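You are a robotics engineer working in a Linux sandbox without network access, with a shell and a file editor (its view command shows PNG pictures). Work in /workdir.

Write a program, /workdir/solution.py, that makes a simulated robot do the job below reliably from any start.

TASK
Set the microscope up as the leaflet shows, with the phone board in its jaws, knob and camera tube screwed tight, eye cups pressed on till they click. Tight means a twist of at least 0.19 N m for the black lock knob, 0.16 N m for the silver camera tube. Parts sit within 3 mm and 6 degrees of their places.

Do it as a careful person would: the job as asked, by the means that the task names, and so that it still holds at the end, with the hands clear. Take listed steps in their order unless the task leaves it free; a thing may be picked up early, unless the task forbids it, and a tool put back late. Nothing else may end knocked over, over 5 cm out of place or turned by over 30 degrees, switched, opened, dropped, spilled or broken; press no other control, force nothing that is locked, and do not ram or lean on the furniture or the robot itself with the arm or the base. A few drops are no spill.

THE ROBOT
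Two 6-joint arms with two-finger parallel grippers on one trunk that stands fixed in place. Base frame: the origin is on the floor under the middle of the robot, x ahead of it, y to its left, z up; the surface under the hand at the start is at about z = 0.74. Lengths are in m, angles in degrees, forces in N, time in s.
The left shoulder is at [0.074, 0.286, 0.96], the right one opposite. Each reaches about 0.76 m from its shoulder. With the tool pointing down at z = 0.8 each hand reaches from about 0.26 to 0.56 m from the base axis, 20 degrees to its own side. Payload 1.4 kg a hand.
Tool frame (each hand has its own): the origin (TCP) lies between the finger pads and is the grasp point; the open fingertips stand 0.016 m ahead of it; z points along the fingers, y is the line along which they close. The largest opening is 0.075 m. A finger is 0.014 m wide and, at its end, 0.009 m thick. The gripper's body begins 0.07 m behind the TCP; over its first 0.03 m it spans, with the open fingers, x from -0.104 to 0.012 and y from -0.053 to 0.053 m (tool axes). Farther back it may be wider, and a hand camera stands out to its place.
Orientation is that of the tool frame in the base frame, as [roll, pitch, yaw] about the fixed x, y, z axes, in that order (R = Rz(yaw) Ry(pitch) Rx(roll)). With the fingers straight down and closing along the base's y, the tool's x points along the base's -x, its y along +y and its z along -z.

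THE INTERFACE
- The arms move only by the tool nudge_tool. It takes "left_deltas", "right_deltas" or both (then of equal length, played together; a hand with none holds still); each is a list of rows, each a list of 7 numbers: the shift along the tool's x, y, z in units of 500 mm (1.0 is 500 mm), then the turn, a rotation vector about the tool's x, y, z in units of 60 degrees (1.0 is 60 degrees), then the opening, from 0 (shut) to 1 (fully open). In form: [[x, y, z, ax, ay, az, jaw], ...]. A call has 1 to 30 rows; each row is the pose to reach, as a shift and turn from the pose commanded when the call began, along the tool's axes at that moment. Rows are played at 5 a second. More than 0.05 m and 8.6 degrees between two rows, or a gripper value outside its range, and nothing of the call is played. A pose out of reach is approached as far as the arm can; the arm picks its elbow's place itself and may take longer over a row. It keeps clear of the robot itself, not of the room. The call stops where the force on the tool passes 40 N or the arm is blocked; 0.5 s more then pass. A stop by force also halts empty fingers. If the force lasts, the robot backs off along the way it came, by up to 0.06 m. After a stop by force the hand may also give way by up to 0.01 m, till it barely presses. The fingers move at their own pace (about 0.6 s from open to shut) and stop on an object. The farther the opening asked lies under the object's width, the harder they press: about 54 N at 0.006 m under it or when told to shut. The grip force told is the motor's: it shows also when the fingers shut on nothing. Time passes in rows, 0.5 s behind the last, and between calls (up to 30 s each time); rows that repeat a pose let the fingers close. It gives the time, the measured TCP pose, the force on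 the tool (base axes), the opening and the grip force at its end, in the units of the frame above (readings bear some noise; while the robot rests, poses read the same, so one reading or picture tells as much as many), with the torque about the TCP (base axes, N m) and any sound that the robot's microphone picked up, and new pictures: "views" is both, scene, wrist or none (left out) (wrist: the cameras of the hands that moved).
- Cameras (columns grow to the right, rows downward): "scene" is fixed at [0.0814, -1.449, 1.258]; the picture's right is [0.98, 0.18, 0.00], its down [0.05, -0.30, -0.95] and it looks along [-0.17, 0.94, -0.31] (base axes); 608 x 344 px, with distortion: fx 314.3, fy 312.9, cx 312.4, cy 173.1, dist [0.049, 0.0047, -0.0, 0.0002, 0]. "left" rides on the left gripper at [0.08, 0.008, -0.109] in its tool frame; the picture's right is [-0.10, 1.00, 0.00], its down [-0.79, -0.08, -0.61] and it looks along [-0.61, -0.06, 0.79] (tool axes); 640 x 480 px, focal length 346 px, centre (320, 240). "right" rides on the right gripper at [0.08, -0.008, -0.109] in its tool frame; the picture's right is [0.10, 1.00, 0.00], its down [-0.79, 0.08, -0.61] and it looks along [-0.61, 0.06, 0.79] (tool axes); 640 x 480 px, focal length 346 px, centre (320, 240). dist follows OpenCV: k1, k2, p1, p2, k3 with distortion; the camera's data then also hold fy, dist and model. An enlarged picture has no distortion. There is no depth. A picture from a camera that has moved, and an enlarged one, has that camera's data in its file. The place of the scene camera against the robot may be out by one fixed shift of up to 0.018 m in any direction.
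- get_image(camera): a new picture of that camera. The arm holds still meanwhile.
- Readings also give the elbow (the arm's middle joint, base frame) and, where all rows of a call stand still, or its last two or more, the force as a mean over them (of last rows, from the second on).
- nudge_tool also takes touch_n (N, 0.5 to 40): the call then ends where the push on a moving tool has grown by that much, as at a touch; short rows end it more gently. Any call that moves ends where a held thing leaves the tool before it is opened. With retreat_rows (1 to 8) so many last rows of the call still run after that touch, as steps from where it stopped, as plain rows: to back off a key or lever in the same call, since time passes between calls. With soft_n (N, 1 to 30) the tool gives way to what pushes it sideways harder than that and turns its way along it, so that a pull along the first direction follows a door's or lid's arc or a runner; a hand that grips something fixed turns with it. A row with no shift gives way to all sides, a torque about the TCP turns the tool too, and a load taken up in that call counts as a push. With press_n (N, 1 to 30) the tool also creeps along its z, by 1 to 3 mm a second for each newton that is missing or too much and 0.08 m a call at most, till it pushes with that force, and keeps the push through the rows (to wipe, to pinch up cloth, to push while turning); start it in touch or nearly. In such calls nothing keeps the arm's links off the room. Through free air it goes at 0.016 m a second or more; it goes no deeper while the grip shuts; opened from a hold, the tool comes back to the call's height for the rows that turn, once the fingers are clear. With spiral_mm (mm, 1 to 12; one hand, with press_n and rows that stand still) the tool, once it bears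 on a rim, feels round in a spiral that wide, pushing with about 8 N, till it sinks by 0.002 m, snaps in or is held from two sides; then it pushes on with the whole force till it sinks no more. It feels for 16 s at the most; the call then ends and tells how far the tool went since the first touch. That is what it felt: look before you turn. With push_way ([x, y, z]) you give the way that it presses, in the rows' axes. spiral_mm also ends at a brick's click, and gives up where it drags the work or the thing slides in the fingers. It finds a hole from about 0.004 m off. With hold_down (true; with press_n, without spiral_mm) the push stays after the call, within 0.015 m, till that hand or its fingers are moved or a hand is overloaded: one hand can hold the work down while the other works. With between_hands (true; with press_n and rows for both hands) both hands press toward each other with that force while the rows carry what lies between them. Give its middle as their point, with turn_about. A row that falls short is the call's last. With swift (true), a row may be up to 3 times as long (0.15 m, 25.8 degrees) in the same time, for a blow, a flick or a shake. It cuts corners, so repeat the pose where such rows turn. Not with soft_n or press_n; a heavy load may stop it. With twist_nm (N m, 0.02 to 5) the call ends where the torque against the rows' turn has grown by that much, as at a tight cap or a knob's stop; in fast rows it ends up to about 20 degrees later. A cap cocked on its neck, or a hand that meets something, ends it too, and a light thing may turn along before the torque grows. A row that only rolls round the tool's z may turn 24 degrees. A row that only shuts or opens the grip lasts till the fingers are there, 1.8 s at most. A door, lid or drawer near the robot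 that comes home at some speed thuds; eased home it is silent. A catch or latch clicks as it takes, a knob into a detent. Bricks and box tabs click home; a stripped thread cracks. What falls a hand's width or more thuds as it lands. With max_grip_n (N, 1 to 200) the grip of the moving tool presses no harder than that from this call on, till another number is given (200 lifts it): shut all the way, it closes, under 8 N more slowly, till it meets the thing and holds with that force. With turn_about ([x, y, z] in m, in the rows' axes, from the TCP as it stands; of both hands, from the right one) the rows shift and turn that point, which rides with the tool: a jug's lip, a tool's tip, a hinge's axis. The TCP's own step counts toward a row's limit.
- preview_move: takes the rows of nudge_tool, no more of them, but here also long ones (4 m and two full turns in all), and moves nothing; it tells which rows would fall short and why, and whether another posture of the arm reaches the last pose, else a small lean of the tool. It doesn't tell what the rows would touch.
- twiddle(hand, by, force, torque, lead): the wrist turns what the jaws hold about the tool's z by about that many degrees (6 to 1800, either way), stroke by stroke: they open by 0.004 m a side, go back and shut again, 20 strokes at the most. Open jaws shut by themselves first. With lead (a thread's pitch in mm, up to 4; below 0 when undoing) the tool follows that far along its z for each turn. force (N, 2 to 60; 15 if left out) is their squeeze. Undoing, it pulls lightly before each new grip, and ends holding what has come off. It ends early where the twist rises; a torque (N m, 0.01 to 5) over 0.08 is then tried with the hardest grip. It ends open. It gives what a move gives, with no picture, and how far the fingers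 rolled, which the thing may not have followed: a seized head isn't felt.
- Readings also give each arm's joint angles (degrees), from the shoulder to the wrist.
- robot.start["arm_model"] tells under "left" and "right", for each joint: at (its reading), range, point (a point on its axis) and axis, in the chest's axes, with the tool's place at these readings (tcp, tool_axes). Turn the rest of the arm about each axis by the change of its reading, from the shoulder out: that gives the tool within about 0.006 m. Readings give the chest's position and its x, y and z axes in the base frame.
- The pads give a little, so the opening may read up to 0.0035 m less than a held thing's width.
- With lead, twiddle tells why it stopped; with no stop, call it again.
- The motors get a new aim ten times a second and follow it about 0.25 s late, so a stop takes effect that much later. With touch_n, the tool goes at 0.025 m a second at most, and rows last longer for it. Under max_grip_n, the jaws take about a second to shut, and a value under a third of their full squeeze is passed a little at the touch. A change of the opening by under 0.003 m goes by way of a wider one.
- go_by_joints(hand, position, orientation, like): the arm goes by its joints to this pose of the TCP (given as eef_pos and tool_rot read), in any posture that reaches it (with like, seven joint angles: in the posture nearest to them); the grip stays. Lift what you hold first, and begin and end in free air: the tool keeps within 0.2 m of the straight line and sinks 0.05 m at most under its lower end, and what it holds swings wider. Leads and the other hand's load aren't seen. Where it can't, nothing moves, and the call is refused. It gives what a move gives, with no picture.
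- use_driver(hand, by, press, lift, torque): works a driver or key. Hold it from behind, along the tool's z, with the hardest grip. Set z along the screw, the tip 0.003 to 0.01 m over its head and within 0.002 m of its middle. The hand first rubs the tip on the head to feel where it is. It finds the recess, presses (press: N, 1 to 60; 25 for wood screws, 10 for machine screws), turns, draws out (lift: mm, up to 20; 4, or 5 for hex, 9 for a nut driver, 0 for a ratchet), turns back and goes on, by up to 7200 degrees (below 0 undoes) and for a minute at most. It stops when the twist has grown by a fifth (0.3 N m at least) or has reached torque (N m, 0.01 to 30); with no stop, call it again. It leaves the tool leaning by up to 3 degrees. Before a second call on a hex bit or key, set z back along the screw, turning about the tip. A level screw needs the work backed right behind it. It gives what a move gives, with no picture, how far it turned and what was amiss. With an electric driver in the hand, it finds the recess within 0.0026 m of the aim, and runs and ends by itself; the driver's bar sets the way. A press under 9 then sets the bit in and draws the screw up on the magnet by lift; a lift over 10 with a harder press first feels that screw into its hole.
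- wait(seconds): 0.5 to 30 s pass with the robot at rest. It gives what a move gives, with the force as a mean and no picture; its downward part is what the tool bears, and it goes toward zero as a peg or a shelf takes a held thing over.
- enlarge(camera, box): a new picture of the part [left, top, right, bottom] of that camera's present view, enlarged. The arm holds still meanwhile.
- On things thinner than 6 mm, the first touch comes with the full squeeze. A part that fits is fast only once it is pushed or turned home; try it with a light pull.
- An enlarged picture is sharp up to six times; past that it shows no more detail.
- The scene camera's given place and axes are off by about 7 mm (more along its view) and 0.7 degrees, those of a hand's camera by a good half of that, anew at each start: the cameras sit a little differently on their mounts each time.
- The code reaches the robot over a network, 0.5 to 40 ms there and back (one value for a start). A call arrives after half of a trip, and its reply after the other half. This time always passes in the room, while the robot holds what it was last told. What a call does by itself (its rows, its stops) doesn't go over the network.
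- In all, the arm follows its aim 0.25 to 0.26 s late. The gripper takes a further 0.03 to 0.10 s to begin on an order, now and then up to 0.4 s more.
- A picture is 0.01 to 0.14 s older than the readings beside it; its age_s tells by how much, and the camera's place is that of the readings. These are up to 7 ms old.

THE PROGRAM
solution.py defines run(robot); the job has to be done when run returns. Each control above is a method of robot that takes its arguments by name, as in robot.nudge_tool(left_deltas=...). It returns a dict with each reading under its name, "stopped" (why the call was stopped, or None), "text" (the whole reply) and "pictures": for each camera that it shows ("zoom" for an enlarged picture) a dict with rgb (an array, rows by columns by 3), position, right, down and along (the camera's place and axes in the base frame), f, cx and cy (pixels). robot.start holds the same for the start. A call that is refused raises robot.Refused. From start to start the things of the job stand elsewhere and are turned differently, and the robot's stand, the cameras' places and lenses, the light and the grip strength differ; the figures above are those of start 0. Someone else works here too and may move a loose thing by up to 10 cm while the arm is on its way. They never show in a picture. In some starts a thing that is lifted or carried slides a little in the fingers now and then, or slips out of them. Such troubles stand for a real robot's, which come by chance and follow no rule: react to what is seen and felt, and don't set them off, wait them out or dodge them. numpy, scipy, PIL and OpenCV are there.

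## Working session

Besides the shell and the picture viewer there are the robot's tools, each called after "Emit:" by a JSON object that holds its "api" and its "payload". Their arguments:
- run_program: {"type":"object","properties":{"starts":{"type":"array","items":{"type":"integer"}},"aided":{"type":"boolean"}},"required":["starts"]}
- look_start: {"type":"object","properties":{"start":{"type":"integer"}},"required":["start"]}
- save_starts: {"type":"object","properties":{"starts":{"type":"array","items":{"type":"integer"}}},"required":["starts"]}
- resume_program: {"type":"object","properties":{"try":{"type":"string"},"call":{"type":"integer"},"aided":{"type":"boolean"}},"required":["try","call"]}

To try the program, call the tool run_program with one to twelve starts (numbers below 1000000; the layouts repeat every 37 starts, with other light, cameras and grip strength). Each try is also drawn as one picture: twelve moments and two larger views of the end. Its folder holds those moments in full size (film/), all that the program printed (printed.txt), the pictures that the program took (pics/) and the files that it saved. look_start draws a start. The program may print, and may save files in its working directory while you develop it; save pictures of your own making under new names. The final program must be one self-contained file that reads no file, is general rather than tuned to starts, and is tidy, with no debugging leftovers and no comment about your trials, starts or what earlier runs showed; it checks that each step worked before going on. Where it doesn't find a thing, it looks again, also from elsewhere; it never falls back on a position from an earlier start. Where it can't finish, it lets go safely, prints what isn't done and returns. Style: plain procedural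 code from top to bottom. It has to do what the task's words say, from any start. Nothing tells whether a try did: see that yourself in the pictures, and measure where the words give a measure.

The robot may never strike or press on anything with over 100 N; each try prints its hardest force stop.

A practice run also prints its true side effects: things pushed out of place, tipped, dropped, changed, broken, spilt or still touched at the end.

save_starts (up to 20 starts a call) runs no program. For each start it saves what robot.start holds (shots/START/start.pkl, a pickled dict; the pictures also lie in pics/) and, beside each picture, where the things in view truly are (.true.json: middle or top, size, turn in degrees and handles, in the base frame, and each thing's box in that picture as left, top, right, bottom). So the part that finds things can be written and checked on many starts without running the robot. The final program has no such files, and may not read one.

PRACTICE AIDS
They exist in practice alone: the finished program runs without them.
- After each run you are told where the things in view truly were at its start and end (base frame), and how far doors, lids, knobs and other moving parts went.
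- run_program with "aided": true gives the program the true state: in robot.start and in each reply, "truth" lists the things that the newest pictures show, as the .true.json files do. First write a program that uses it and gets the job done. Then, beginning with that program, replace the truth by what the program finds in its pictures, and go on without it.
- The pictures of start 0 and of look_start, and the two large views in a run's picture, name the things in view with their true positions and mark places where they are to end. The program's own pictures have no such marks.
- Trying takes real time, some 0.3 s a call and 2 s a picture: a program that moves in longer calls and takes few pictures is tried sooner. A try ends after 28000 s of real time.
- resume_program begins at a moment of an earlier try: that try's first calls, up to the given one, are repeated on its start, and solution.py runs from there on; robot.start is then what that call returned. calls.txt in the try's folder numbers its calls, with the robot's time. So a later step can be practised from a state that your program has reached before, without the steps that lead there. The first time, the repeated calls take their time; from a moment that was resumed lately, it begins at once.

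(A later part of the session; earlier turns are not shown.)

```bash
cd /workdir; cat src/50_world.py src/60_search.py
```

```text
# ----------------------------------------------------------------------------------------------
# The world as believed: one Kalman filter over the arms' errors and the poses of all things
# ----------------------------------------------------------------------------------------------

# An arm's share of the filter: joint offsets, the joints' give under weight, errors of the present posture,
# the camera's seat on its mount and the arm's seat on the trunk. Each thing has six slots, in its own axes.
OFFSET, GIVE, DRIFT, MOUNT, SEAT = (slice(k, k + 6) for k in range(0, 30, 6))
ARM_SLOTS = 30
DRIFT_SD = np.radians([0.15, 0.12, 0.12, 0.16, 0.22, 0.25])
LAG = np.array([0.33, 0.42, 0.3, 1.0, 0.8, 0.7])  # degrees by which friction makes each unloaded joint trail its aim
ARM_MEAN = np.radians(np.r_[np.zeros(6), 0, 0.05, 0.06, 0.7, 1.1, 1.0, np.zeros(12), 0, 0, 0, 0, -1, 0])
ARM_SD = np.r_[np.radians([2.2] * 6), np.radians([1e-3, 0.06, 0.06, 0.25, 0.3, 0.3]), DRIFT_SD,
               0.0023, 0.0023, 0.005, np.radians([0.3] * 3), 0.006, 0.005, 0.005, np.radians([0.3, 0.5, 1e-3])]


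def spread_of(across, up, tilt, spin):
    """A covariance from standard deviations in mm and degrees, about a vertical axis."""
    return np.diag(np.r_[np.array([across, across, up]) * MM, np.radians([tilt, tilt, spin])] ** 2)


def upright_spread(shape, at, *sizes):
    """Such a covariance about a thing's middle, in the thing's own axes."""
    to_own = adjoint(inverse(at) @ pose(None, apply(at, shape["middle"])))
    return to_own @ spread_of(*sizes) @ to_own.T


def tool_read(reading, hand):
    return pose(Rotation.from_euler("xyz", reading[hand + "_tool_rot"], degrees=True).as_matrix(), reading[hand + "_eef_pos"])


def camera_read(picture):
    u, _, v = np.linalg.svd(np.array([picture["right"], picture["down"], picture["along"]]).T)
    return pose(u @ v, picture["position"])


def new_world(robot):
    kinds = [*KINDS, *PAIRS]
    things = [{"slot": 2 * ARM_SLOTS + 6 * k, "kind": kind, "shape": shape_of(kind), "at": np.eye(4), "on": None,
               "lost": True, "fitted": False, "sunk": 0.0} for k, kind in enumerate(kinds)]
    world = {"robot": robot, "things": things, "floor": TABLE, "clicked": False,
             "spread": np.diag(np.r_[ARM_SD, ARM_SD, np.zeros(6 * len(kinds))] ** 2)}
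    for k, hand in enumerate(HANDS):
        tool = tool_read(robot.start, hand)
        q = joints_for(hand, tool)
        world[hand] = {"slot": k * ARM_SLOTS, "errors": ARM_MEAN.copy(), "read": q, "aim": q, "jaw": 1.0,
                       "width": robot.start[hand + "_width"], "load": NO_LOAD, "droop": np.zeros(6), "adrift": True, "failures": [], "lag": LAG.copy(),
                       "mount": inverse(tool) @ camera_read(robot.start["pictures"][hand])}
    return world


def slots(owner, part=slice(0, 6)):
    return slice(owner["slot"] + part.start, owner["slot"] + part.stop)


def joint_errors(world, hand, q):
    """By how many degrees the joints truly stand beyond their readings."""
    arm = world[hand]
    errors = arm["errors"]
    return np.degrees(errors[OFFSET] + errors[DRIFT] + errors[GIVE] * weight_torques(hand, q, arm["load"]))


def true_joints(world, hand):
    return world[hand]["read"] + joint_errors(world, hand, world[hand]["read"])


def seat_of(world, hand):
    """The small motion that takes the arm from where it is built to where it truly is."""
    return shoulder_of(hand) @ from_twist(world[hand]["errors"][SEAT]) @ inverse(shoulder_of(hand))


def tool_of(world, hand):
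    return seat_of(world, hand) @ forward(hand, true_joints(world, hand))


def mount_of(world, hand):
    return world[hand]["mount"] @ from_twist(world[hand]["errors"][MOUNT])


def camera_of(world, hand):
    return tool_of(world, hand) @ mount_of(world, hand)


def place_of(world, thing):
    """The pose in the base frame of a tool, or of a thing, whose own pose is kept relative to what it is on."""
    if thing in HANDS:
        return tool_of(world, thing)
    return place_of(world, thing["on"]) @ thing["at"] if thing["on"] else thing["at"]


def motion_of(world, thing):
    """How a tool or a thing moves, in its own axes, with the filter's values."""
    motion = np.zeros((6, len(world["spread"])))
    if thing in HANDS:
        arm, back = world[thing], inverse(tool_of(world, thing))
        joints = adjoint(back @ seat_of(world, thing)) @ joint_motions(thing, true_joints(world, thing))[0]
        motion[:, slots(arm, SEAT)] = adjoint(back @ shoulder_of(thing))
        motion[:, slots(arm, OFFSET)] = motion[:, slots(arm, DRIFT)] = joints
        motion[:, slots(arm, GIVE)] = joints * weight_torques(thing, arm["read"], arm["load"])
        return motion
    if thing["on"]:
        motion = adjoint(inverse(thing["at"])) @ motion_of(world, thing["on"])
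    motion[:, slots(thing)] = np.eye(6)
    return motion


def camera_motion(world, hand):
    motion = adjoint(inverse(mount_of(world, hand))) @ motion_of(world, hand)
    motion[:, slots(world[hand], MOUNT)] = np.eye(6)
    return motion


def present(world, *kinds):
    """The things whose places are known, of all kinds or of these."""
    return [thing for thing in world["things"] if thing["kind"] in (kinds or KINDS) and not any(t["lost"] for t in stack_under(thing))]


def stack_under(thing):
    """A thing, what it is on, and so on down."""
    return [thing] + (stack_under(thing["on"]) if thing["on"] and thing["on"] not in HANDS else [])


def middle_of(world, thing):
    return apply(place_of(world, thing), thing["shape"]["middle"])


def put_thing(world, thing, at, spread, on=None):
    """Forgets what was known of a thing's pose and begins anew."""
    thing.update(at=at, on=on, lost=False)
    world["spread"][slots(thing)] = world["spread"][:, slots(thing)] = 0
    world["spread"][slots(thing), slots(thing)] = spread


def hand_over(world, thing, on):
    """From now on a thing rides on this hand or thing, or on none, from where it is believed to be."""
    place, motion = place_of(world, thing), motion_of(world, thing)
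    thing.update(on=on, at=inverse(place_of(world, on)) @ place if on else place)
    if on:
        motion -= adjoint(inverse(thing["at"])) @ motion_of(world, on)
    world["spread"][slots(thing)] = motion @ world["spread"]
    world["spread"][:, slots(thing)] = world["spread"] @ motion.T


def suppose(world, thing, at, spread):
    """Takes in that a thing must be near this pose, as far as the spread, in the pose's axes, says."""
    motion = np.zeros((6, len(world["spread"])))
    motion[:, slots(thing)] = np.eye(6)
    before = world["spread"][slots(thing), slots(thing)]
    learn(world, motion, np.linalg.inv(spread), before @ np.linalg.solve(before + spread, to_twist(inverse(thing["at"]) @ at)))


def loosen(world, thing, *sizes):
    """Admits that a thing may have moved by so much."""
    spread = upright_spread(thing["shape"], place_of(world, thing), *sizes)
    world["spread"][slots(thing), slots(thing)] += spread


def note_joints(world, hand, q):
    """Takes over a new reading; the errors of the old posture fade with the distance gone."""
    arm = world[hand]
    gone = np.abs(q - arm["read"])
    kept = np.exp(-gone.max() / 90) * (1 - 0.25 * np.minimum(gone, 1))
    drift = slots(arm, DRIFT)
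    arm["read"] = q
    arm["errors"][DRIFT] *= kept
    world["spread"][drift] *= kept[:, None]
    world["spread"][:, drift] *= kept
    world["spread"][drift, drift] += np.diag((1 - kept ** 2) * DRIFT_SD ** 2)


def learn(world, motion, information, moved):
    """The filter's step for a measured small motion, which already allows for what was known before."""
    spread = world["spread"]
    link = spread @ motion.T
    before = motion @ link
    change = link @ np.linalg.solve(before + np.eye(6) * 1e-12, moved)
    spread -= link @ np.linalg.solve(np.eye(6) + information @ before, information) @ link.T
    world["spread"] = (spread + spread.T) / 2
    for hand in HANDS:
        world[hand]["errors"] += change[slots(world[hand], slice(0, ARM_SLOTS))]
    for thing in world["things"]:
        thing["at"] = thing["at"] @ from_twist(change[slots(thing)])


def scene_of(world, view, things):
    """These things and then the hand that took the picture, in the axes of its camera."""
    back, tool = inverse(view["camera"]), inverse(mount_of(world, view["hand"]))
    return [(thing["shape"], back @ place_of(world, thing)) for thing in things] + \
        [(fingers_at(round(view["width"] / MM * 10)), tool), (palm_shape(), tool)]


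def in_sight(view, shape, at):
    """The radius in pixels at which a thing shows, or 0."""
    middle = apply(at, shape["middle"])
    size = view["f"] * shape["radius"] / max(middle[2], 0.02)
    return size * (middle[2] > 0.02 and in_frame(view, project(view, middle), -size))


def study(world, view, first=(), others=True):
    """Fits the things in a picture one by one and learns from each; gives the fits by the things' slots."""
    hand, fits = view["hand"], {}
    view["camera"] = camera_of(world, hand)
    things = [t for t in present(world) if in_sight(view, t["shape"], inverse(view["camera"]) @ place_of(world, t))]
    distance = [norm(middle_of(world, t) - view["camera"][:3, 3]) for t in things]
    wanted = [k for k, t in enumerate(things) if t in first]
    rest = [k for k in np.argsort(distance) if others and k not in wanted and distance[k] < 0.5 and
            things[k]["kind"] in LANDMARKS and things[k]["on"] not in HANDS]
    for k in sorted(wanted + rest[:5], key=lambda k: -things[k]["shape"]["radius"]):
        thing, scene = things[k], scene_of(world, view, things)
        motion = motion_of(world, thing) - adjoint(inverse(scene[k][1])) @ camera_motion(world, hand)
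        fit = fits[thing["slot"]] = match(view, scene, k, motion @ world["spread"] @ motion.T + np.eye(6) * 1e-12)
        if believable(fit) and (k in wanted or fit["surprise"] < 3.5):
            learn(world, motion, fit["information"], fit["moved"])
            view["camera"] = camera_of(world, hand)
    return fits


def believable(fit):
    return fit is not None and fit["fit"] > 0.45 and fit["surprise"] < 6 and fit["length"] > 50


def study_fingers(world, view):
    """The fingers in a picture tell where its camera sits on the hand."""
    hand = view["hand"]
    view["camera"] = camera_of(world, hand)
    scene = scene_of(world, view, [])
    motion = np.zeros((6, len(world["spread"])))
    motion[:, slots(world[hand], MOUNT)] = -adjoint(inverse(scene[0][1]))
    fit = match(view, scene, 0, motion @ world["spread"] @ motion.T, 400)
    if believable(fit):
        learn(world, motion, fit["information"], fit["moved"])
    return fit


# ----------------------------------------------------------------------------------------------
# Finding things: poses on a grid are rated by colours and edges, and the best ones are fitted
# ----------------------------------------------------------------------------------------------

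def add_maps(view):
    """At half size: how much each pixel looks like each paint, and how near it is to an edge of each direction."""
    rgb = cv2.pyrDown(view["rgb"]).astype(np.float32)
    least = np.minimum.reduce(cv2.split(rgb))
    low, high = np.percentile(least, (80, 96))
    rgb = rgb * np.float32(PALETTE[PAINT["table"]] / np.median(rgb[(least >= low) & (least <= high)], 0)) + 8
    mean = rgb @ np.full(3, 1 / 3, np.float32)
    tints, paints = rgb / mean[..., None] - 1, []
    for name, colour in zip(COLOURS, np.float32(PALETTE + 8)):
        tint, light = colour / colour.mean() - 1, np.log(mean / colour.mean())
        depth = np.clip(tints @ tint / (tint @ tint + 1e-6), 0.6, 1.7)
        off_tint = norm(tints - depth[..., None] * tint) / ((0.16 if name == "black" else 0.08) + 0.16 * norm(tint))
        darkest = {"black": -3, "silver": -1.1, "blue": -1, "white": -0.3, "table": -0.25, "foam": -0.3}.get(name, -0.7)
        paints.append(np.exp(-off_tint ** 2 / 2 - (light - np.clip(light, darkest, 0.5)) ** 2 / 0.06))
    right, down = (cv2.Sobel(view["tones"], -1, *order, scale=1 / 8) for order in ((1, 0), (0, 1)))
    xx, yy, xy = (np.einsum("...i,...i", *pair) for pair in ((right, right), (down, down), (right, down)))
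    level, slant = (xx - yy) / (xx + yy + 5), 2 * xy / (xx + yy + 5)
    edges = [np.uint8(np.maximum(cv2.addWeighted(level, np.cos(a), slant, np.sin(a), 0), 0) * 255) for a in np.arange(8) * np.pi / 4]
    view["paints"] = np.uint8(np.array(paints) * 255)
    view["edges"] = {size: np.array([cv2.blur(cv2.dilate(e, np.ones((size, size), np.uint8)), (3, 3))[::2, ::2] for e in edges])
                     for size in (5, 11)}


def add_known(world, view, things):
    """At half size: how far off the known things and the hand are, and where they account for the colour seen."""
    if "paints" not in view:
        add_maps(view)
    pixels = np.stack(np.meshgrid(*(np.arange(3.0, n, 8) for n in view["size"])), -1)
    depth, paint, _, owner = (v.reshape(*pixels.shape[:2], -1).repeat(4, 0).repeat(4, 1)[..., 0]
                              for v in cast(scene_of(world, view, things), rays_of(view, pixels).reshape(-1, 3)))
    view["depth"] = np.pad(np.float32(np.minimum(depth, 9))[1:-1, 1:-1], 1)
    view["known"] = np.isin(owner, [k for k, t in enumerate(things) if t["kind"] in ("leaflet", "carton")]) | (owner >= len(things))
    for p in np.unique(paint[owner >= 0]):
        view["known"] |= (cv2.dilate(np.uint8((paint == p) & (owner >= 0)), None, iterations=3) > 0) & (view["paints"][p] > 100)


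def half_pixels(view, x, y, z):
    """Where points in the camera's axes fall in the half-size maps, as one number each."""
    (cx, cy), (width, height) = view["centre"].tolist(), (view["size"] // 2).tolist()
    scale = view["f"] / 2 / np.maximum(z, 0.01)
    return np.int32(np.clip(y * scale + (cy + 1) / 2, 0, height - 1)) * width + np.int32(np.clip(x * scale + (cx + 1) / 2, 0, width - 1))


@functools.cache
def template(kind, round_about, down):
    """Edge points with their directions, and points on faces with their paints, as seen from one side."""
    shape = shape_of(kind)
    view = {"f": 500.0, "centre": np.array([319.5, 319.5]), "size": np.array([640, 640])}
    at = shift(z=max(0.35, 3 * shape["radius"])) @ turn("y", 180 - 15 * down) @ turn("z", -20 * round_about) @ \
        shift(*-shape["middle"])
    line, rng = outline(view, [(shape, at)], 0, 120), np.random.default_rng(0)
    weights = np.cumsum(sureness(line["change"]) + 0.3 * line["border"])
    picked = np.searchsorted(weights, (np.arange(48) * 0.618034 % 1) * weights[-1])
    ends = shape["points"][shape["edges"][line["edges"][picked]]]
    rays = rays_of(view, np.stack(np.meshgrid(*np.linspace(line["pixels"].min(0), line["pixels"].max(0), 50).T), -1))
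    depth, paint = cast([(shape, at)], rays.reshape(-1, 3))[:2]
    grid = paint.reshape(50, 50).astype(np.uint8)
    inner = (cv2.erode(grid, None) == cv2.dilate(grid, None)).ravel()
    weights = np.isfinite(depth) * (inner + 0.01)
    weights /= np.maximum(np.bincount(paint, weights)[paint], 2) ** 0.75
    spots = rng.choice(len(paint), 24, p=weights / weights.sum())
    faces = apply(inverse(at), rays.reshape(-1, 3)[spots] * depth[spots, None])
    return np.float32(faces.T), paint[spots], np.float32(line["points"][picked].T), np.float32(unit(ends[:, 1] - ends[:, 0]).T)


def rate(view, kind, poses, fine):
    """For many poses of a thing: the shares of its edges and of its colours that are there, and the share in sight."""
    local = np.float32(inverse(view["camera"]) @ poses)
    spin, place, n = local[:, :3, :3], local[:, :3, 3:], 48 if fine else 16
    way = -np.einsum("ni,nij->nj", apply(local, shape_of(kind)["middle"]), spin)
    sides = np.round(np.degrees(np.arctan2(way[:, 1], way[:, 0])) / 20) % 18 * 13 + np.round(np.degrees(np.arccos(unit(way)[:, 2])) / 15)
    sides, which = np.unique(sides.astype(int), return_inverse=True)
    faces, paints, points, tangents = (np.array(v) for v in zip(*(template(kind, *divmod(int(s), 13)) for s in sides)))
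    x, y, z = np.moveaxis(spin @ faces[which, :, :n // 2] + place, 1, 0)
    spots = half_pixels(view, x, y, z)
    seen = np.float32(view["depth"].take(spots) > z - 0.015)
    colours = np.einsum("ij,ij->i", view["paints"].take(paints[which, :n // 2] * view["depth"].size + spots), seen)
    shown = seen @ np.ones(n // 2, np.float32)
    colours, edges = colours / 255 / (shown + 0.2), np.zeros(len(poses))
    some = np.flatnonzero(colours > 0.45)
    x, y, z = np.moveaxis(spin[some] @ points[which[some], :, :n] + place[some], 1, 0)
    dx, dy, dz = np.moveaxis(spin[some] @ tangents[which[some], :, :n], 1, 0)
    spots = half_pixels(view, x, y, z)
    seen = np.float32(view["depth"].take(spots) > z - 0.015)
    normal = np.int32(np.arctan2(dx * z - x * dz, y * dz - dy * z) * (8 / np.pi) + 8.5) % 8
    met = view["edges"][5 if fine else 11].take(normal * view["depth"].size + spots)
    edges[some] = np.einsum("ij,ij->i", met, seen) / 255 / (seen @ np.ones(n, np.float32) + 1)
    return edges, colours, shown / (n // 2)


def view_worth(views, places, radius):
    """How good each picture is for a thing of this radius at each of these places."""
    worth = []
    for view in views:
        local = apply(inverse(view["camera"]), places)
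        x, y, z = local.T[:, None] + 0.7 * radius * np.array([[0, 1, -1, 0, 0], [0, 0, 0, 1, -1], [0] * 5])[..., None]
        seen = view["depth"].take(half_pixels(view, x, y, z)) > np.maximum(z - radius - 0.03, 0.01)
        worth.append(seen.mean(0) ** 3 / np.maximum(norm(local), 0.2 + radius) ** 2)
    return np.array(worth)


def rate_all(views, kind, poses, fine, count):
    """The ratings of many poses, each from the pictures that show its place best."""
    shape = shape_of(kind)
    places, which = np.unique(np.round(apply(poses, shape["middle"]) / 0.02).astype(int) @ [1, 1000, 1000000],
                              return_index=True, return_inverse=True)[1:]
    worth = view_worth(views, apply(poses[places], shape["middle"]), shape["radius"])
    worth *= worth >= np.sort(worth, 0)[-min(count, len(views))]
    total, weight = np.zeros(len(poses)), np.zeros(len(poses))
    for view, good in zip(views, worth):
        chosen = np.flatnonzero(good[which] > 0.3)
        for some in np.array_split(chosen, len(chosen) // 5000 + 1) if len(chosen) else ():
            edges, colours, seen = rate(view, kind, poses[some], fine)
            total[some] += edges * colours * seen ** 2
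            weight[some] += seen ** 2
    return total / (weight + 0.1)


def floor_at(world, places):
    """The height of the table, or of the tray or the base on it, under these places."""
    floor = np.full(len(places), TABLE)
    for thing in present(world, "tray", "base"):
        _, _, half, _, high = thing["shape"]["solids"][0]
        floor[(np.abs(apply(inverse(thing["at"]), places)[:, :2]) < half).all(1)] = TABLE + high
    return floor


def likely_places(views, kind, region, step):
    """The places on a grid near which some picture shows the thing's main colour beside an edge."""
    shape = shape_of(kind)
    places = np.stack(np.meshgrid(*(np.arange(low, high, step) for low, high in region), [TABLE + 0.015]), -1).reshape(-1, 3)
    main = np.bincount(shape["paints"][shape["skin_faces"]]).argmax()
    worth = view_worth(views, places, 0.01)
    worth *= worth >= np.sort(worth, 0)[-min(2, len(views))]
    likely = np.zeros(len(places), bool)
    size = np.ones((min(int(shape["radius"] * 700), 90) + 3,) * 2, np.uint8)
    for view, good in zip(views, worth > 0):
        if good.any():
            near = np.minimum(cv2.dilate(view["paints"][main] * ~view["known"], None), view["edges"][5].max(0))
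            spots = half_pixels(view, *apply(inverse(view["camera"]), places[good]).T)
            likely[good] |= cv2.dilate(cv2.blur(near, (3, 3)), size).take(spots) > 130
    return places[likely]


def distinct(kind, poses, scores, count, apart):
    """The best poses that differ from each other by so many metres at some corner."""
    shape = shape_of(kind)
    marks = shape["middle"] + np.vstack([np.zeros(3), np.eye(3) * shape["radius"] * 0.6])
    order = np.argsort(-scores)[:4000]
    alike = likenesses(kind)
    marks = marks[[0, 3]] if len(alike) > 2 else marks
    spots, kept = apply(poses[order], marks), []
    while len(order) and len(kept) < count:
        kept.append(order[0])
        others = (norm(spots[:, None] - apply(poses[order[0]] @ alike[:2], marks)).max(2) > apart).all(1)
        order, spots = order[others], spots[others]
    return poses[kept], scores[kept]


def candidates(world, views, kind, region, rests, count, spread=3):
    """The poses in a region at which a thing of this kind most seems to lie."""
    shape = shape_of(kind)
    step = 0.004 + 0.07 * shape["radius"]
    places = likely_places(views, kind, region, step)
    places[:, 2] = floor_at(world, places) if shape["radius"] < 0.1 else TABLE
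    found, ratings = [np.zeros((0, 4, 4))], [np.zeros(0)]
    for rest in rests if len(places) else ():
        alike = KINDS[kind][1] if abs(rest[2, 2]) > 0.999 else 1
        gap = min(np.degrees(1.6 * step / shape["radius"]), 24)
        spins = turn("z", np.arange(0, 360 / alike, gap if alike <= 2 else 360))
        poses = (shift(*places.T)[:, None] @ (spins @ rest)).reshape(-1, 4, 4)
        poses = distinct(kind, poses, rate_all(views, kind, poses, False, min(spread, 2)), 40, 2 * step)[0]
        nudges = np.stack(np.meshgrid(*[np.linspace(-0.9, 0.9, 5)] * 2, np.linspace(-0.8, 0.8, 5 if alike <= 2 else 1)), -1).reshape(-1, 3)
        pivots = pose(None, apply(poses, shape["middle"]))[:, None]
        poses = (pivots @ shift(*nudges.T[:2] * step) @ turn("z", nudges[:, 2] * gap) @ inverse(pivots) @ poses[:, None]).reshape(-1, 4, 4)
        found.append(poses)
    for tray in present(world, "tray"):
        found += [tray["at"] @ mm(*at, foot) @ turn("z", np.arange(4) * 90.0) for kinds, at, _, foot in TRAY_HOLES if kind in kinds]
    poses = np.concatenate(found)
    if not len(poses):
        return []
    poses, ratings = distinct(kind, poses, rate_all(views, kind, poses, True, spread), 3 * count, 0.25 * shape["radius"] + 0.003)
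    free = [k for k, at in enumerate(poses) if unclaimed(world, kind, at)][:count]
    return [poses[k] for k in free if ratings[k] > max(0.15, 0.6 * ratings[free[0]])]


def judge(world, views, kind, at, others, sizes=(3, 2, 3, 6), count=3):
    """Fits a supposed thing to its best pictures; gives a score of up to 1 and the fitted pose."""
    shape = shape_of(kind)
    worth = view_worth(views, apply(at, shape["middle"])[None], shape["radius"])[:, 0]
    total, weight, best = 0.0, 0.12, (0.0, at)
    for k in np.argsort(-worth)[:count]:
        view = views[k]
        back = inverse(view["camera"])
        fit = worth[k] > 0.3 and match(view, [(shape, back @ at)] + scene_of(world, view, others), 0,
                                       upright_spread(shape, at, *sizes), 80)
        if fit:
            fitted = view["camera"] @ fit["at"]
            _, colours, seen = rate(view, kind, fitted[None], True)
            score = fit["fit"] * colours[0] * np.exp(-max(fit["surprise"] - 2.5, 0) / 4)
            total, weight = total + score * seen[0] ** 2, weight + seen[0] ** 2
            best = max(best, (score * seen[0], fitted), key=lambda pair: pair[0])
    return total / weight, best[1]


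def solid_distance(shape, points):
    """How far points, given in a thing's axes, lie outside its plain solids."""
    least = np.full(points.shape[:-1], np.inf)
    for at, form, half, low, high in shape["solids"]:
        p = apply(inverse(at), points)
        out = np.abs(p[..., :2]) - half if form == "square" else norm(p[..., :2])[..., None] - half[0]
        out = np.concatenate([out, np.abs(p[..., 2:] - (low + high) / 2) - (high - low) / 2], -1)
        least = np.minimum(least, norm(np.maximum(out, 0)) + np.minimum(out.max(-1), 0))
    return least


def overlap(world, shape, at, thing):
    """The share of either of two things' surfaces that lies in the other."""
    between = inverse(place_of(world, thing)) @ at
    if norm(apply(between, shape["middle"]) - thing["shape"]["middle"]) > shape["radius"] + thing["shape"]["radius"]:
        return 0.0
    return max((solid_distance(thing["shape"], apply(between, shape["skin"])) < 0.001).mean(),
               (solid_distance(shape, apply(inverse(between), thing["shape"]["skin"])) < 0.001).mean())


def unclaimed(world, kind, at):
    """Whether no known thing is where this one would be; the tray and the base may hold a part of it."""
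    return all(overlap(world, shape_of(kind), at, thing) < (0.45 if thing["kind"] in ("tray", "base", "stand") else 0.12)
               for thing in present(world))


def settle(world, thing, guess, fitted, across):
    """Enters a found thing; one that was found upright is taken to stand level at the height of its support."""
    shape = thing["shape"]
    if guess[2, 2] > 0.999 and fitted[2, 2] > 0.99:
        middle = np.r_[apply(fitted, shape["middle"])[:2], apply(guess, shape["middle"])[2]]
        at, sizes = pose(None, middle) @ turn("z", heading(fitted)) @ shift(*-shape["middle"]), (across, 0.4, 0.3, 5)
    elif angle_between(guess[2, :3], fitted[2, :3]) < 6:
        at, sizes = shift(z=apply(guess, shape["middle"])[2] - apply(fitted, shape["middle"])[2]) @ fitted, (across, 0.8, 2.5, 5)
    else:
        at, sizes = fitted, (across, 2.5, 5, 5)
    put_thing(world, thing, at, upright_spread(shape, at, *sizes))
    lowest = apply(at, shape["points"])[:, 2].min()
    thing["sunk"] = max(floor_at(world, at[None, :3, 3])[0] - lowest, 0.0) * (thing["kind"] not in ("tray", "base"))
    if thing["kind"] == "board" and abs(lowest - TABLE - STAND_HEIGHT * MM) < 0.002:
        stand = next(t for t in world["things"] if t["kind"] == "stand")
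        put_thing(world, stand, at @ mm(z=-STAND_HEIGHT), spread_of(0.1, 0.1, 0.1, 0.1))


def search(world, views, kinds, region, any_way=False, rough=False):
    """Looks for the missing things of these kinds in the pictures, the surest first; gives those that it found."""
    found = []
    for _ in range(3):
        missing = {t["kind"]: t for t in world["things"] if t["lost"] and t["kind"] in kinds}
        if not missing or not views:
            break
        known, guesses, before = present(world), [], len(found)
        for view in views:
            add_known(world, view, known)
        for kind in missing:
            rests = rest_poses(kind)[0] if any_way or kind in TOP_HEAVY else [shift(*-shape_of(kind)["middle"][:2])]
            rests = rests + [mm(z=STAND_HEIGHT)] * (kind == "board")
            for guess in candidates(world, views, kind, region, rests, 4 + 4 * (len(rests) > 2), 1 if rough else 3):
                score, fitted = judge(world, views, kind, guess, known, *(((12, 12, 4, 6), 1) if rough else ((3, 2, 3, 6), 3)))
                guesses.append((score * (1 if guess[2, 2] > 0.999 or kind in TOP_HEAVY else 0.85), kind, guess, fitted))
        for score, kind, guess, fitted in sorted(guesses, key=lambda g: -g[0]):
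            thing = next((t for t in world["things"] if t["lost"] and t["kind"] == kind), None)
            if thing and score > (0.15 if kind in BYSTANDERS else 0.3) and unclaimed(world, kind, fitted):
                settle(world, thing, guess, guess if rough else fitted, 25 if rough else 4)
                found.append(thing)
        if len(found) == before:
            break
    return found


def review(world, views, things):
    """Learns from earlier pictures where these things are, and then places those pictures' cameras anew."""
    now = {hand: world[hand]["read"] for hand in HANDS}
    for view in views:
        note_joints(world, view["hand"], view["q"])
        study(world, view, things, others=False)
    for view in views:
        note_joints(world, view["hand"], view["q"])
        view["camera"] = camera_of(world, view["hand"])
    for hand in HANDS:
        note_joints(world, hand, now[hand])
```

```bash
cd /workdir; cat src/10_math.py src/40_fit.py
```

```text
import functools
import itertools

import cv2
import numpy as np
from scipy.spatial import ConvexHull
from scipy.spatial.transform import Rotation

# ----------------------------------------------------------------------------------------------
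# Poses (4 x 4 matrices, metres) and the arms' kinematics (degrees)
# ----------------------------------------------------------------------------------------------

MM = 0.001
TABLE = 0.74
UP = np.array([0.0, 0.0, 1.0])
HANDS = ("left", "right")
SIDE = {"left": 1, "right": -1}
JOINT_LOW = np.array([-100.0, -88.0, 26.0, -88.0, 20.0, -118.0])
JOINT_HIGH = np.array([100.0, 118.0, 175.0, 88.0, 160.0, 118.0])
UPPER_ARM, FOREARM, WRIST_LINK = 0.264, np.array([0.245, 0.0, 0.06]), 0.074
WRIST_TO_TCP = np.array([0.1663, 0.0, -0.044])
NO_LOAD = (0.0, 0.0, 0.0, 0.0)


def norm(v):
    return np.sqrt(np.einsum("...i,...i", v, v))


def unit(v):
    v = np.asarray(v, float)
    return v / np.maximum(norm(v), 1e-12)[..., None]


def pose(rotation=None, place=(0, 0, 0)):
    place = np.asarray(place, float)
    m = np.zeros(np.broadcast_shapes(place.shape[:-1], np.shape(rotation)[:-2]) + (4, 4))
    m[..., :3, :3] = np.eye(3) if rotation is None else rotation
    m[..., :3, 3] = place
    m[..., 3, 3] = 1
    return m


def shift(x=0.0, y=0.0, z=0.0):
    return pose(None, np.stack(np.broadcast_arrays(x, y, z), -1))


def mm(x=0.0, y=0.0, z=0.0):
    return shift(x * MM, y * MM, z * MM)


def crosser(v):
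    return np.array([[0, -v[2], v[1]], [v[2], 0, -v[0]], [-v[1], v[0], 0]])


def turn(axis, degrees):
    k = crosser(np.eye(3)["xyz".index(axis)] if isinstance(axis, str) else unit(axis))
    a = np.radians(degrees)[..., None, None]
    return pose(np.eye(3) + np.sin(a) * k + (1 - np.cos(a)) * (k @ k))


def inverse(m):
    back = np.swapaxes(m[..., :3, :3], -1, -2)
    return pose(back, -(back @ m[..., :3, 3:])[..., 0])


def apply(m, points):
    """Points as one pose, or each of many poses, carries them."""
    place = m[..., :3, 3]
    return np.asarray(points, float) @ np.swapaxes(m[..., :3, :3], -1, -2) + \
        (place[..., None, :] if np.ndim(points) > 1 else place)


def from_twist(twist):
    return pose(cv2.Rodrigues(np.array(twist[3:], float))[0], twist[:3])


def to_twist(m):
    return np.r_[m[:3, 3], Rotation.from_matrix(m[:3, :3]).as_rotvec()]


def adjoint(m):
    """Turns a small motion in the axes of a pose into the same motion in the axes around it."""
    a = np.zeros((6, 6))
    a[:3, :3] = a[3:, 3:] = m[:3, :3]
    a[:3, 3:] = crosser(m[:3, 3]) @ m[:3, :3]
    return a


def angle_of(m):
    return np.degrees(np.arccos(np.clip((m[..., 0, 0] + m[..., 1, 1] + m[..., 2, 2] - 1) / 2, -1, 1)))


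def angle_between(a, b):
    return np.degrees(np.arccos(np.clip((unit(a) * unit(b)).sum(-1), -1, 1)))


def heading(m):
    return np.degrees(np.arctan2(m[1, 0], m[0, 0]))


def shoulder_of(hand):
    return shift(0.06, 0.3 * SIDE[hand], 0.96)


def link_frames(hand, q):
    """The frames of the six links and of the tool, for one or many sets of joint angles."""
    s, q = SIDE[hand], np.moveaxis(np.asarray(q, float), -1, 0)
    steps = (shoulder_of(hand) @ turn("z", -s * q[0]),
             shift(0.02) @ turn("y", q[1]),
             shift(z=UPPER_ARM) @ turn("y", q[2] - 90),
             shift(*FOREARM) @ turn("y", q[3]),
             shift(WRIST_LINK) @ turn("z", s * (q[4] - 90)),
             turn("x", -s * q[5]),
             shift(*WRIST_TO_TCP) @ turn("y", 90))
    frames = [steps[0]]
    for step in steps[1:]:
        frames.append(frames[-1] @ step)
    return frames


def forward(hand, q):
    return link_frames(hand, q)[-1]


def joint_motions(hand, q):
    """The motion that a radian of each joint gives, as columns in the base frame, and the links' frames."""
    s, f = SIDE[hand], np.array(link_frames(hand, q))
    axes = np.array([-s * f[0, :3, 2], f[1, :3, 1], f[2, :3, 1], f[3, :3, 1], s * f[4, :3, 2], -s * f[5, :3, 0]])
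    return np.c_[np.cross(f[:6, :3, 3], axes), axes].T, f


def weight_torques(hand, q, load=NO_LOAD):
    """The torques (N m) that the arm's own weight and a load (kg, and its centre in the tool's frame) put on the joints."""
    motions, f = joint_motions(hand, q)
    masses = ((1, 1.4, f[1:3, :3, 3].mean(0)), (2, 1.0, f[2:4, :3, 3].mean(0)), (3, 0.5, f[4, :3, 3]),
              (5, 0.9, apply(f[6], [-0.04, 0, -0.1])), (5, load[0], apply(f[6], load[1:])))
    return sum((np.arange(6) <= last) * (np.r_[-UP, np.cross(at, -UP)] @ motions) * 9.81 * kg for last, kg, at in masses)


def joints_for(hand, tools):
    """Joint angles for one or many tool poses; a pose out of reach gives a straight elbow."""
    s = SIDE[hand]
    rot = tools[..., :3, :3]
    wrist = tools[..., :3, 3] + rot @ [WRIST_TO_TCP[2], 0, -WRIST_TO_TCP[0]] - shoulder_of(hand)[:3, 3]
    swing = np.arctan2(wrist[..., 1], wrist[..., 0])
    cos, sin = np.cos(swing)[..., None], np.sin(swing)[..., None]
    out = cos * rot[..., 0, :] + sin * rot[..., 1, :]
    across = cos * rot[..., 1, :] - sin * rot[..., 0, :]
    yaw = np.arcsin(np.clip(across[..., 2], -1, 1))
    pitch = (np.arctan2(-rot[..., 2, 2], out[..., 2]) + np.pi / 2) % (2 * np.pi) - np.pi / 2
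    roll = np.arctan2(across[..., 0], across[..., 1])
    r = np.hypot(wrist[..., 0], wrist[..., 1]) - 0.02 - WRIST_LINK * np.cos(pitch)
    h = wrist[..., 2] + WRIST_LINK * np.sin(pitch)
    d, a, b = np.maximum(np.hypot(r, h), 1e-3), UPPER_ARM, norm(FOREARM)
    bend = np.arccos(np.clip((d * d - a * a - b * b) / (2 * a * b), -1, 1))
    shoulder = np.arctan2(r, h) - np.arccos(np.clip((a * a + d * d - b * b) / (2 * a * d), -1, 1))
    elbow = bend + np.arctan2(FOREARM[2], FOREARM[0])
    return np.degrees(np.stack([-s * swing, shoulder, elbow, pitch - shoulder - elbow + np.pi / 2,
                                np.pi / 2 + s * yaw, -s * roll], -1))


def slack_of(q):
    """How many degrees joint angles keep from the arm's limits and from its stretched postures."""
    return np.minimum(q - JOINT_LOW, JOINT_HIGH - q).min(-1)


# ----------------------------------------------------------------------------------------------
# Seeing: the shapes' edges are laid over a picture and pulled onto the edges found there
# ----------------------------------------------------------------------------------------------

def make_view(picture, camera):
    """A picture with its camera's pose. Colours are kept as brightness and two colour differences."""
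    rgb = picture["rgb"].astype(np.float32)
    return {"rgb": picture["rgb"], "tones": cv2.GaussianBlur(tones_of(rgb), (0, 0), 0.7), "camera": camera,
            "f": float(picture["f"]), "centre": np.array([picture["cx"], picture["cy"]], float) - 0.5,
            "size": np.array(rgb.shape[1::-1])}


def tones_of(rgb):
    mix = np.array([[0.333, 0.6, -0.35], [0.334, -0.6, -0.35], [0.333, 0.0, 0.7]], np.float32)
    return (np.sqrt(rgb + 6) * 20).astype(np.float32) @ mix


def project(view, local):
    return local[..., :2] / np.maximum(local[..., 2:], 1e-3) * view["f"] + view["centre"]


def rays_of(view, pixels):
    return np.concatenate([(pixels - view["centre"]) / view["f"], np.ones(pixels.shape[:-1] + (1,))], -1)


def in_frame(view, pixels, border=3):
    (x, y), (width, height) = np.moveaxis(pixels, -1, 0), view["size"] - 1
    return np.minimum(np.minimum(x, width - x), np.minimum(y, height - y)) >= border


def sample(image, pixels):
    flat = pixels.reshape(len(pixels), -1, 2).astype(np.float32)
    values = cv2.remap(image, flat, None, cv2.INTER_LINEAR, borderMode=cv2.BORDER_REPLICATE)
    return values.reshape(pixels.shape[:-1] + image.shape[2:])


def cast(scene, rays):
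    """Depth, paint, normal and owner of what each ray meets first; scene lists (shape, pose in the camera)."""
    depth, paint = np.full(len(rays), np.inf), np.full(len(rays), PAINT["table"])
    normal, owner = np.zeros((len(rays), 3)), np.full(len(rays), -1)
    ways = unit(rays)
    for index, (shape, at) in enumerate(scene):
        middle = apply(at, shape["middle"])
        near = np.flatnonzero(middle @ middle - np.maximum(ways @ middle, 0) ** 2 < shape["radius"] ** 2)
        if not len(near):
            continue
        corners, normals = apply(at, shape["points"])[shape["faces"]], shape["normals"] @ at[:3, :3].T
        offsets = (normals * corners[:, 0]).sum(1)
        front = np.flatnonzero(offsets < 0)
        walls = np.cross(corners[front], np.roll(corners[front], -1, 1)).astype(np.float32)
        some = rays[near].astype(np.float32)
        inside = some @ walls[:, 0].T <= 0
        for k in (1, 2, 3):
            inside &= some @ walls[:, k].T <= 0
        ray, face = np.nonzero(inside)
        ray, face = near[ray], front[face]
        hit = offsets[face] / np.minimum((rays[ray] * normals[face]).sum(1), -1e-9)
        np.minimum.at(depth, ray, hit)
        first = hit == depth[ray]
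        ray, face = ray[first], face[first]
        paint[ray], normal[ray], owner[ray] = shape["paints"][face], normals[face], index
    return depth, paint, normal, owner


def outline(view, scene, index, most=350):
    """Points along the visible edges of one member of the scene, with the change of colour due across them."""
    shape, at = scene[index]
    points = apply(at, shape["points"])
    front = ((shape["normals"] @ at[:3, :3].T) * points[shape["faces"][:, 0]]).sum(1) < 0
    a, b = front[shape["sides"]].T
    ends = points[shape["edges"]]
    flat = project(view, ends)
    outside = ((flat < 0).all(1) | (flat > view["size"]).all(1)).any(1)
    edges = np.flatnonzero(((a != b) | (a & shape["sharp"])) & (ends[..., 2] > 0.02).all(1) & ~outside)
    lengths = np.minimum(norm(flat[edges, 1] - flat[edges, 0]), 900)
    if lengths.sum() < 12:
        return None
    run = np.cumsum(lengths)
    gap = max(2.0, run[-1] / (2.5 * most))
    marks = np.arange(0.7, run[-1], gap)
    which = np.searchsorted(run, marks)
    edges, part = edges[which], 1 - (run[which] - marks) / lengths[which]
    local = ends[edges, 0] + part[:, None] * (ends[edges, 1] - ends[edges, 0])
    pixels = project(view, local)
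    across = unit(flat[edges, 1] - flat[edges, 0])[:, ::-1] * [1, -1]
    keep = in_frame(view, pixels)
    if keep.sum() < 6:
        return None
    edges, part, local, pixels, across = (v[keep] for v in (edges, part, local, pixels, across))
    wide = 2 + 0.0015 * view["f"] / np.maximum(local[:, 2:], 0.05)
    probes = np.stack([pixels, pixels - 1.2 * across, pixels + 1.2 * across, pixels - wide * across, pixels + wide * across])
    depth, paint, normal, owner = (v.reshape(5, len(pixels), *v.shape[1:])
                                   for v in cast(scene, rays_of(view, probes).reshape(-1, 3)))
    clear = depth[0] > local[:, 2] - 0.0006
    seam = (paint[1] == paint[2]) & ((normal[1] * normal[2]).sum(1) > 0.93) & \
        (np.abs(np.minimum(depth[1], 9) - np.minimum(depth[2], 9)) < 0.004)
    hidden = ((owner != index) & (depth < local[:, 2] - 0.002))[1:].any(0)
    if shape["paints"][0] == PAINT["hand"]:
        hidden |= (owner[1] == owner[2]) | (apply(inverse(at), local)[:, 2] < -0.045)
    else:
        hidden |= (paint[1:] == PAINT["hand"]).any(0) & np.isin(paint[1:3], (PAINT["black"], PAINT["hand"])).all(0)
    keep = clear & ~seam & ~hidden & (owner[1:3] == index).any(0)
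    if keep.sum() < 6:
        return None
    tones = tones_of(PALETTE)
    return {"points": apply(inverse(at), local[keep]), "pixels": pixels[keep], "across": across[keep],
            "change": (tones[paint[2]] - tones[paint[1]])[keep], "edges": edges[keep], "part": part[keep],
            "border": (owner[1] != owner[2])[keep], "length": keep.sum() * gap,
            "shown": keep.sum() / (keep | (hidden & ~seam)).sum() * in_frame(view, project(view, points), 0).mean()}


def edge_strength(slopes, change):
    """How well slopes of colour across an edge agree with the change that is due there."""
    due = norm(change)[:, None]
    along = (slopes * unit(change)[:, None]).sum(-1)
    size = norm(slopes)
    return np.where(due > 45, np.maximum(along, 0) * np.clip(along / (size + 1e-6), 0, 1), size)


def find_edges(view, line, reach):
    """For each outline point, the three best edges within reach across it: their offsets and their worth."""
    steps = np.arange(-reach - 2, reach + 3.0)
    along = line["across"][:, ::-1] * [1, -1]
    spots = line["pixels"][:, None] + steps[:, None] * line["across"][:, None]
    profile = sum(sample(view["tones"], spots + k * along[:, None]) for k in (-1.5, 0, 1.5)) / 3
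    strength = edge_strength((profile[:, 2:] - profile[:, :-2]) / 2, line["change"])
    before, peak, after = strength[:, :-2], strength[:, 1:-1], strength[:, 2:]
    offsets = steps[2:-2] + 0.5 * (after - before) / np.maximum(2 * peak - before - after, 1e-6)
    enough = np.maximum(0.06 * norm(line["change"]), 2.5)[:, None]
    worth = np.where((peak > before) & (peak >= after) & (peak > 0.9) & in_frame(view, spots[:, 2:-2], 1),
                     peak ** 2 / (peak ** 2 + enough ** 2), 0)
    best = np.argsort(-worth, 1)[:, :3]
    return np.clip(np.take_along_axis(offsets, best, 1), -99, 99), np.take_along_axis(worth, best, 1)


def find_shift(view, line, reach, doubt):
    """The shift of the whole outline that meets the most edges, told in the form of find_edges."""
    step = max(2, int(reach / 12))
    slopes = cv2.GaussianBlur(view["tones"], (0, 0), 0.6 * step)
    right, down = (cv2.Sobel(slopes, -1, *order, scale=step / 8) for order in ((1, 0), (0, 1)))
    grid = np.arange(-(reach // step), reach // step + 1) * step
    shifts = np.stack(np.meshgrid(grid, grid), -1).reshape(-1, 2)
    few = slice(None, None, len(line["pixels"]) // 120 + 1)
    spots, across, change = line["pixels"][few, None] + shifts, line["across"][few, None], line["change"][few]
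    strength = edge_strength(sample(right, spots) * across[..., :1] + sample(down, spots) * across[..., 1:], change)
    enough = np.maximum(0.1 * norm(change), 3)[:, None]
    met = np.where(in_frame(view, spots), strength / (strength + enough), 0.15)
    score = np.average(met, 0, sureness(change)) - 0.01 * (norm(shifts) / doubt) ** 2
    return (line["across"] @ shifts[score.argmax()])[:, None], np.ones((len(line["pixels"]), 1))


def sureness(change):
    """Edges between two colours are sure to show; those between faces of one colour may not."""
    return np.clip(norm(change) / 90, 0.3, 1)


def edge_slopes(view, line, at):
    """How the outline's points move across their edges for a small motion of the thing in its own axes."""
    local = apply(at, line["points"])
    pull = np.c_[line["across"], -(line["across"] * local[:, :2]).sum(1) / local[:, 2]] * view["f"] / local[:, 2:]
    own = pull @ at[:3, :3]
    return np.c_[own, np.cross(line["points"], own)]


def edge_misses(view, line, at, found, scale):
    """Each outline point's miss in pixels to the edge that suits it best, and the weight of that pair."""
    moved = ((project(view, apply(at, line["points"])) - line["pixels"]) * line["across"]).sum(1)
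    misses = found[0] - moved[:, None]
    weights = found[1] / (1 + (misses / scale) ** 2) ** 2
    pick = weights.argmax(1)[:, None]
    return np.take_along_axis(misses, pick, 1)[:, 0], np.take_along_axis(weights, pick, 1)[:, 0]


def match(view, scene, index, spread, most=200):
    """Fits one member of the scene, whose pose is known to within spread, to the picture's edges."""
    shape, start = scene[index]
    scene, at, prior = list(scene), start, np.linalg.inv(spread)
    line = outline(view, scene, index, most // 2)
    if line is None:
        return None
    slopes = edge_slopes(view, line, at)
    doubt = np.sqrt(np.percentile(((slopes @ spread) * slopes).sum(1), 80))
    grain = np.hypot(0.7, 0.00025 * view["f"] / max(apply(at, shape["middle"])[2], 0.05))
    stages = [(0, 6)] * int(doubt > 2.5 * grain) + [(18, 8)] * int(doubt > 10 * grain) + \
        [(8, 4)] * int(doubt > 1.5 * grain) + [(4, 2), (2.5, 1.2)]
    for reach, scale in stages:
        found = find_edges(view, line, round(reach * grain)) if reach else \
            find_shift(view, line, int(min(3 * doubt, 130)), doubt)
        for _ in range(4):
            miss, weight = edge_misses(view, line, at, found, scale * grain)
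            slopes = edge_slopes(view, line, at)
            trust = weight * min(1, 70 / len(miss)) / (0.6 * scale * grain) ** 2
            information, pull = slopes.T @ (slopes * trust[:, None]), slopes.T @ (trust * miss)
            step = np.linalg.solve(information + prior, pull - prior @ to_twist(inverse(start) @ at))
            at = at @ from_twist(step)
        scene[index] = shape, at
        line = outline(view, scene, index, most)
        if line is None:
            return None
    weight = edge_misses(view, line, at, find_edges(view, line, round(2.5 * grain)), 2 * grain)[1]
    moved = to_twist(inverse(start) @ at)
    softer = np.linalg.inv(np.eye(6) + information @ model_spread(shape, at))
    tempered = np.linalg.solve(softer @ information + prior, softer @ (information + prior) @ moved)
    slid = norm(project(view, apply(at, line["points"])) - project(view, apply(start, line["points"]))).mean()
    return {"at": at, "information": softer @ information, "moved": tempered, "surprise": np.sqrt(tempered @ prior @ tempered),
            "fit": np.average(weight, weights=sureness(line["change"])), "shown": line["shown"],
            "length": line["length"], "slid": slid}


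def model_spread(shape, at):
    """How far a fit is out because the shape is not quite the thing's; its distance, told by its size, is out most."""
    middle = apply(at, shape["middle"])
    spread = np.diag([0.0001 ** 2] * 3 + [(0.00025 / shape["radius"]) ** 2] * 3)
    spread[:3, :3] += np.outer(middle, middle) * (0.0004 / shape["radius"]) ** 2
    to_own = adjoint(inverse(at) @ pose(None, middle))
    return to_own @ spread @ to_own.T
```

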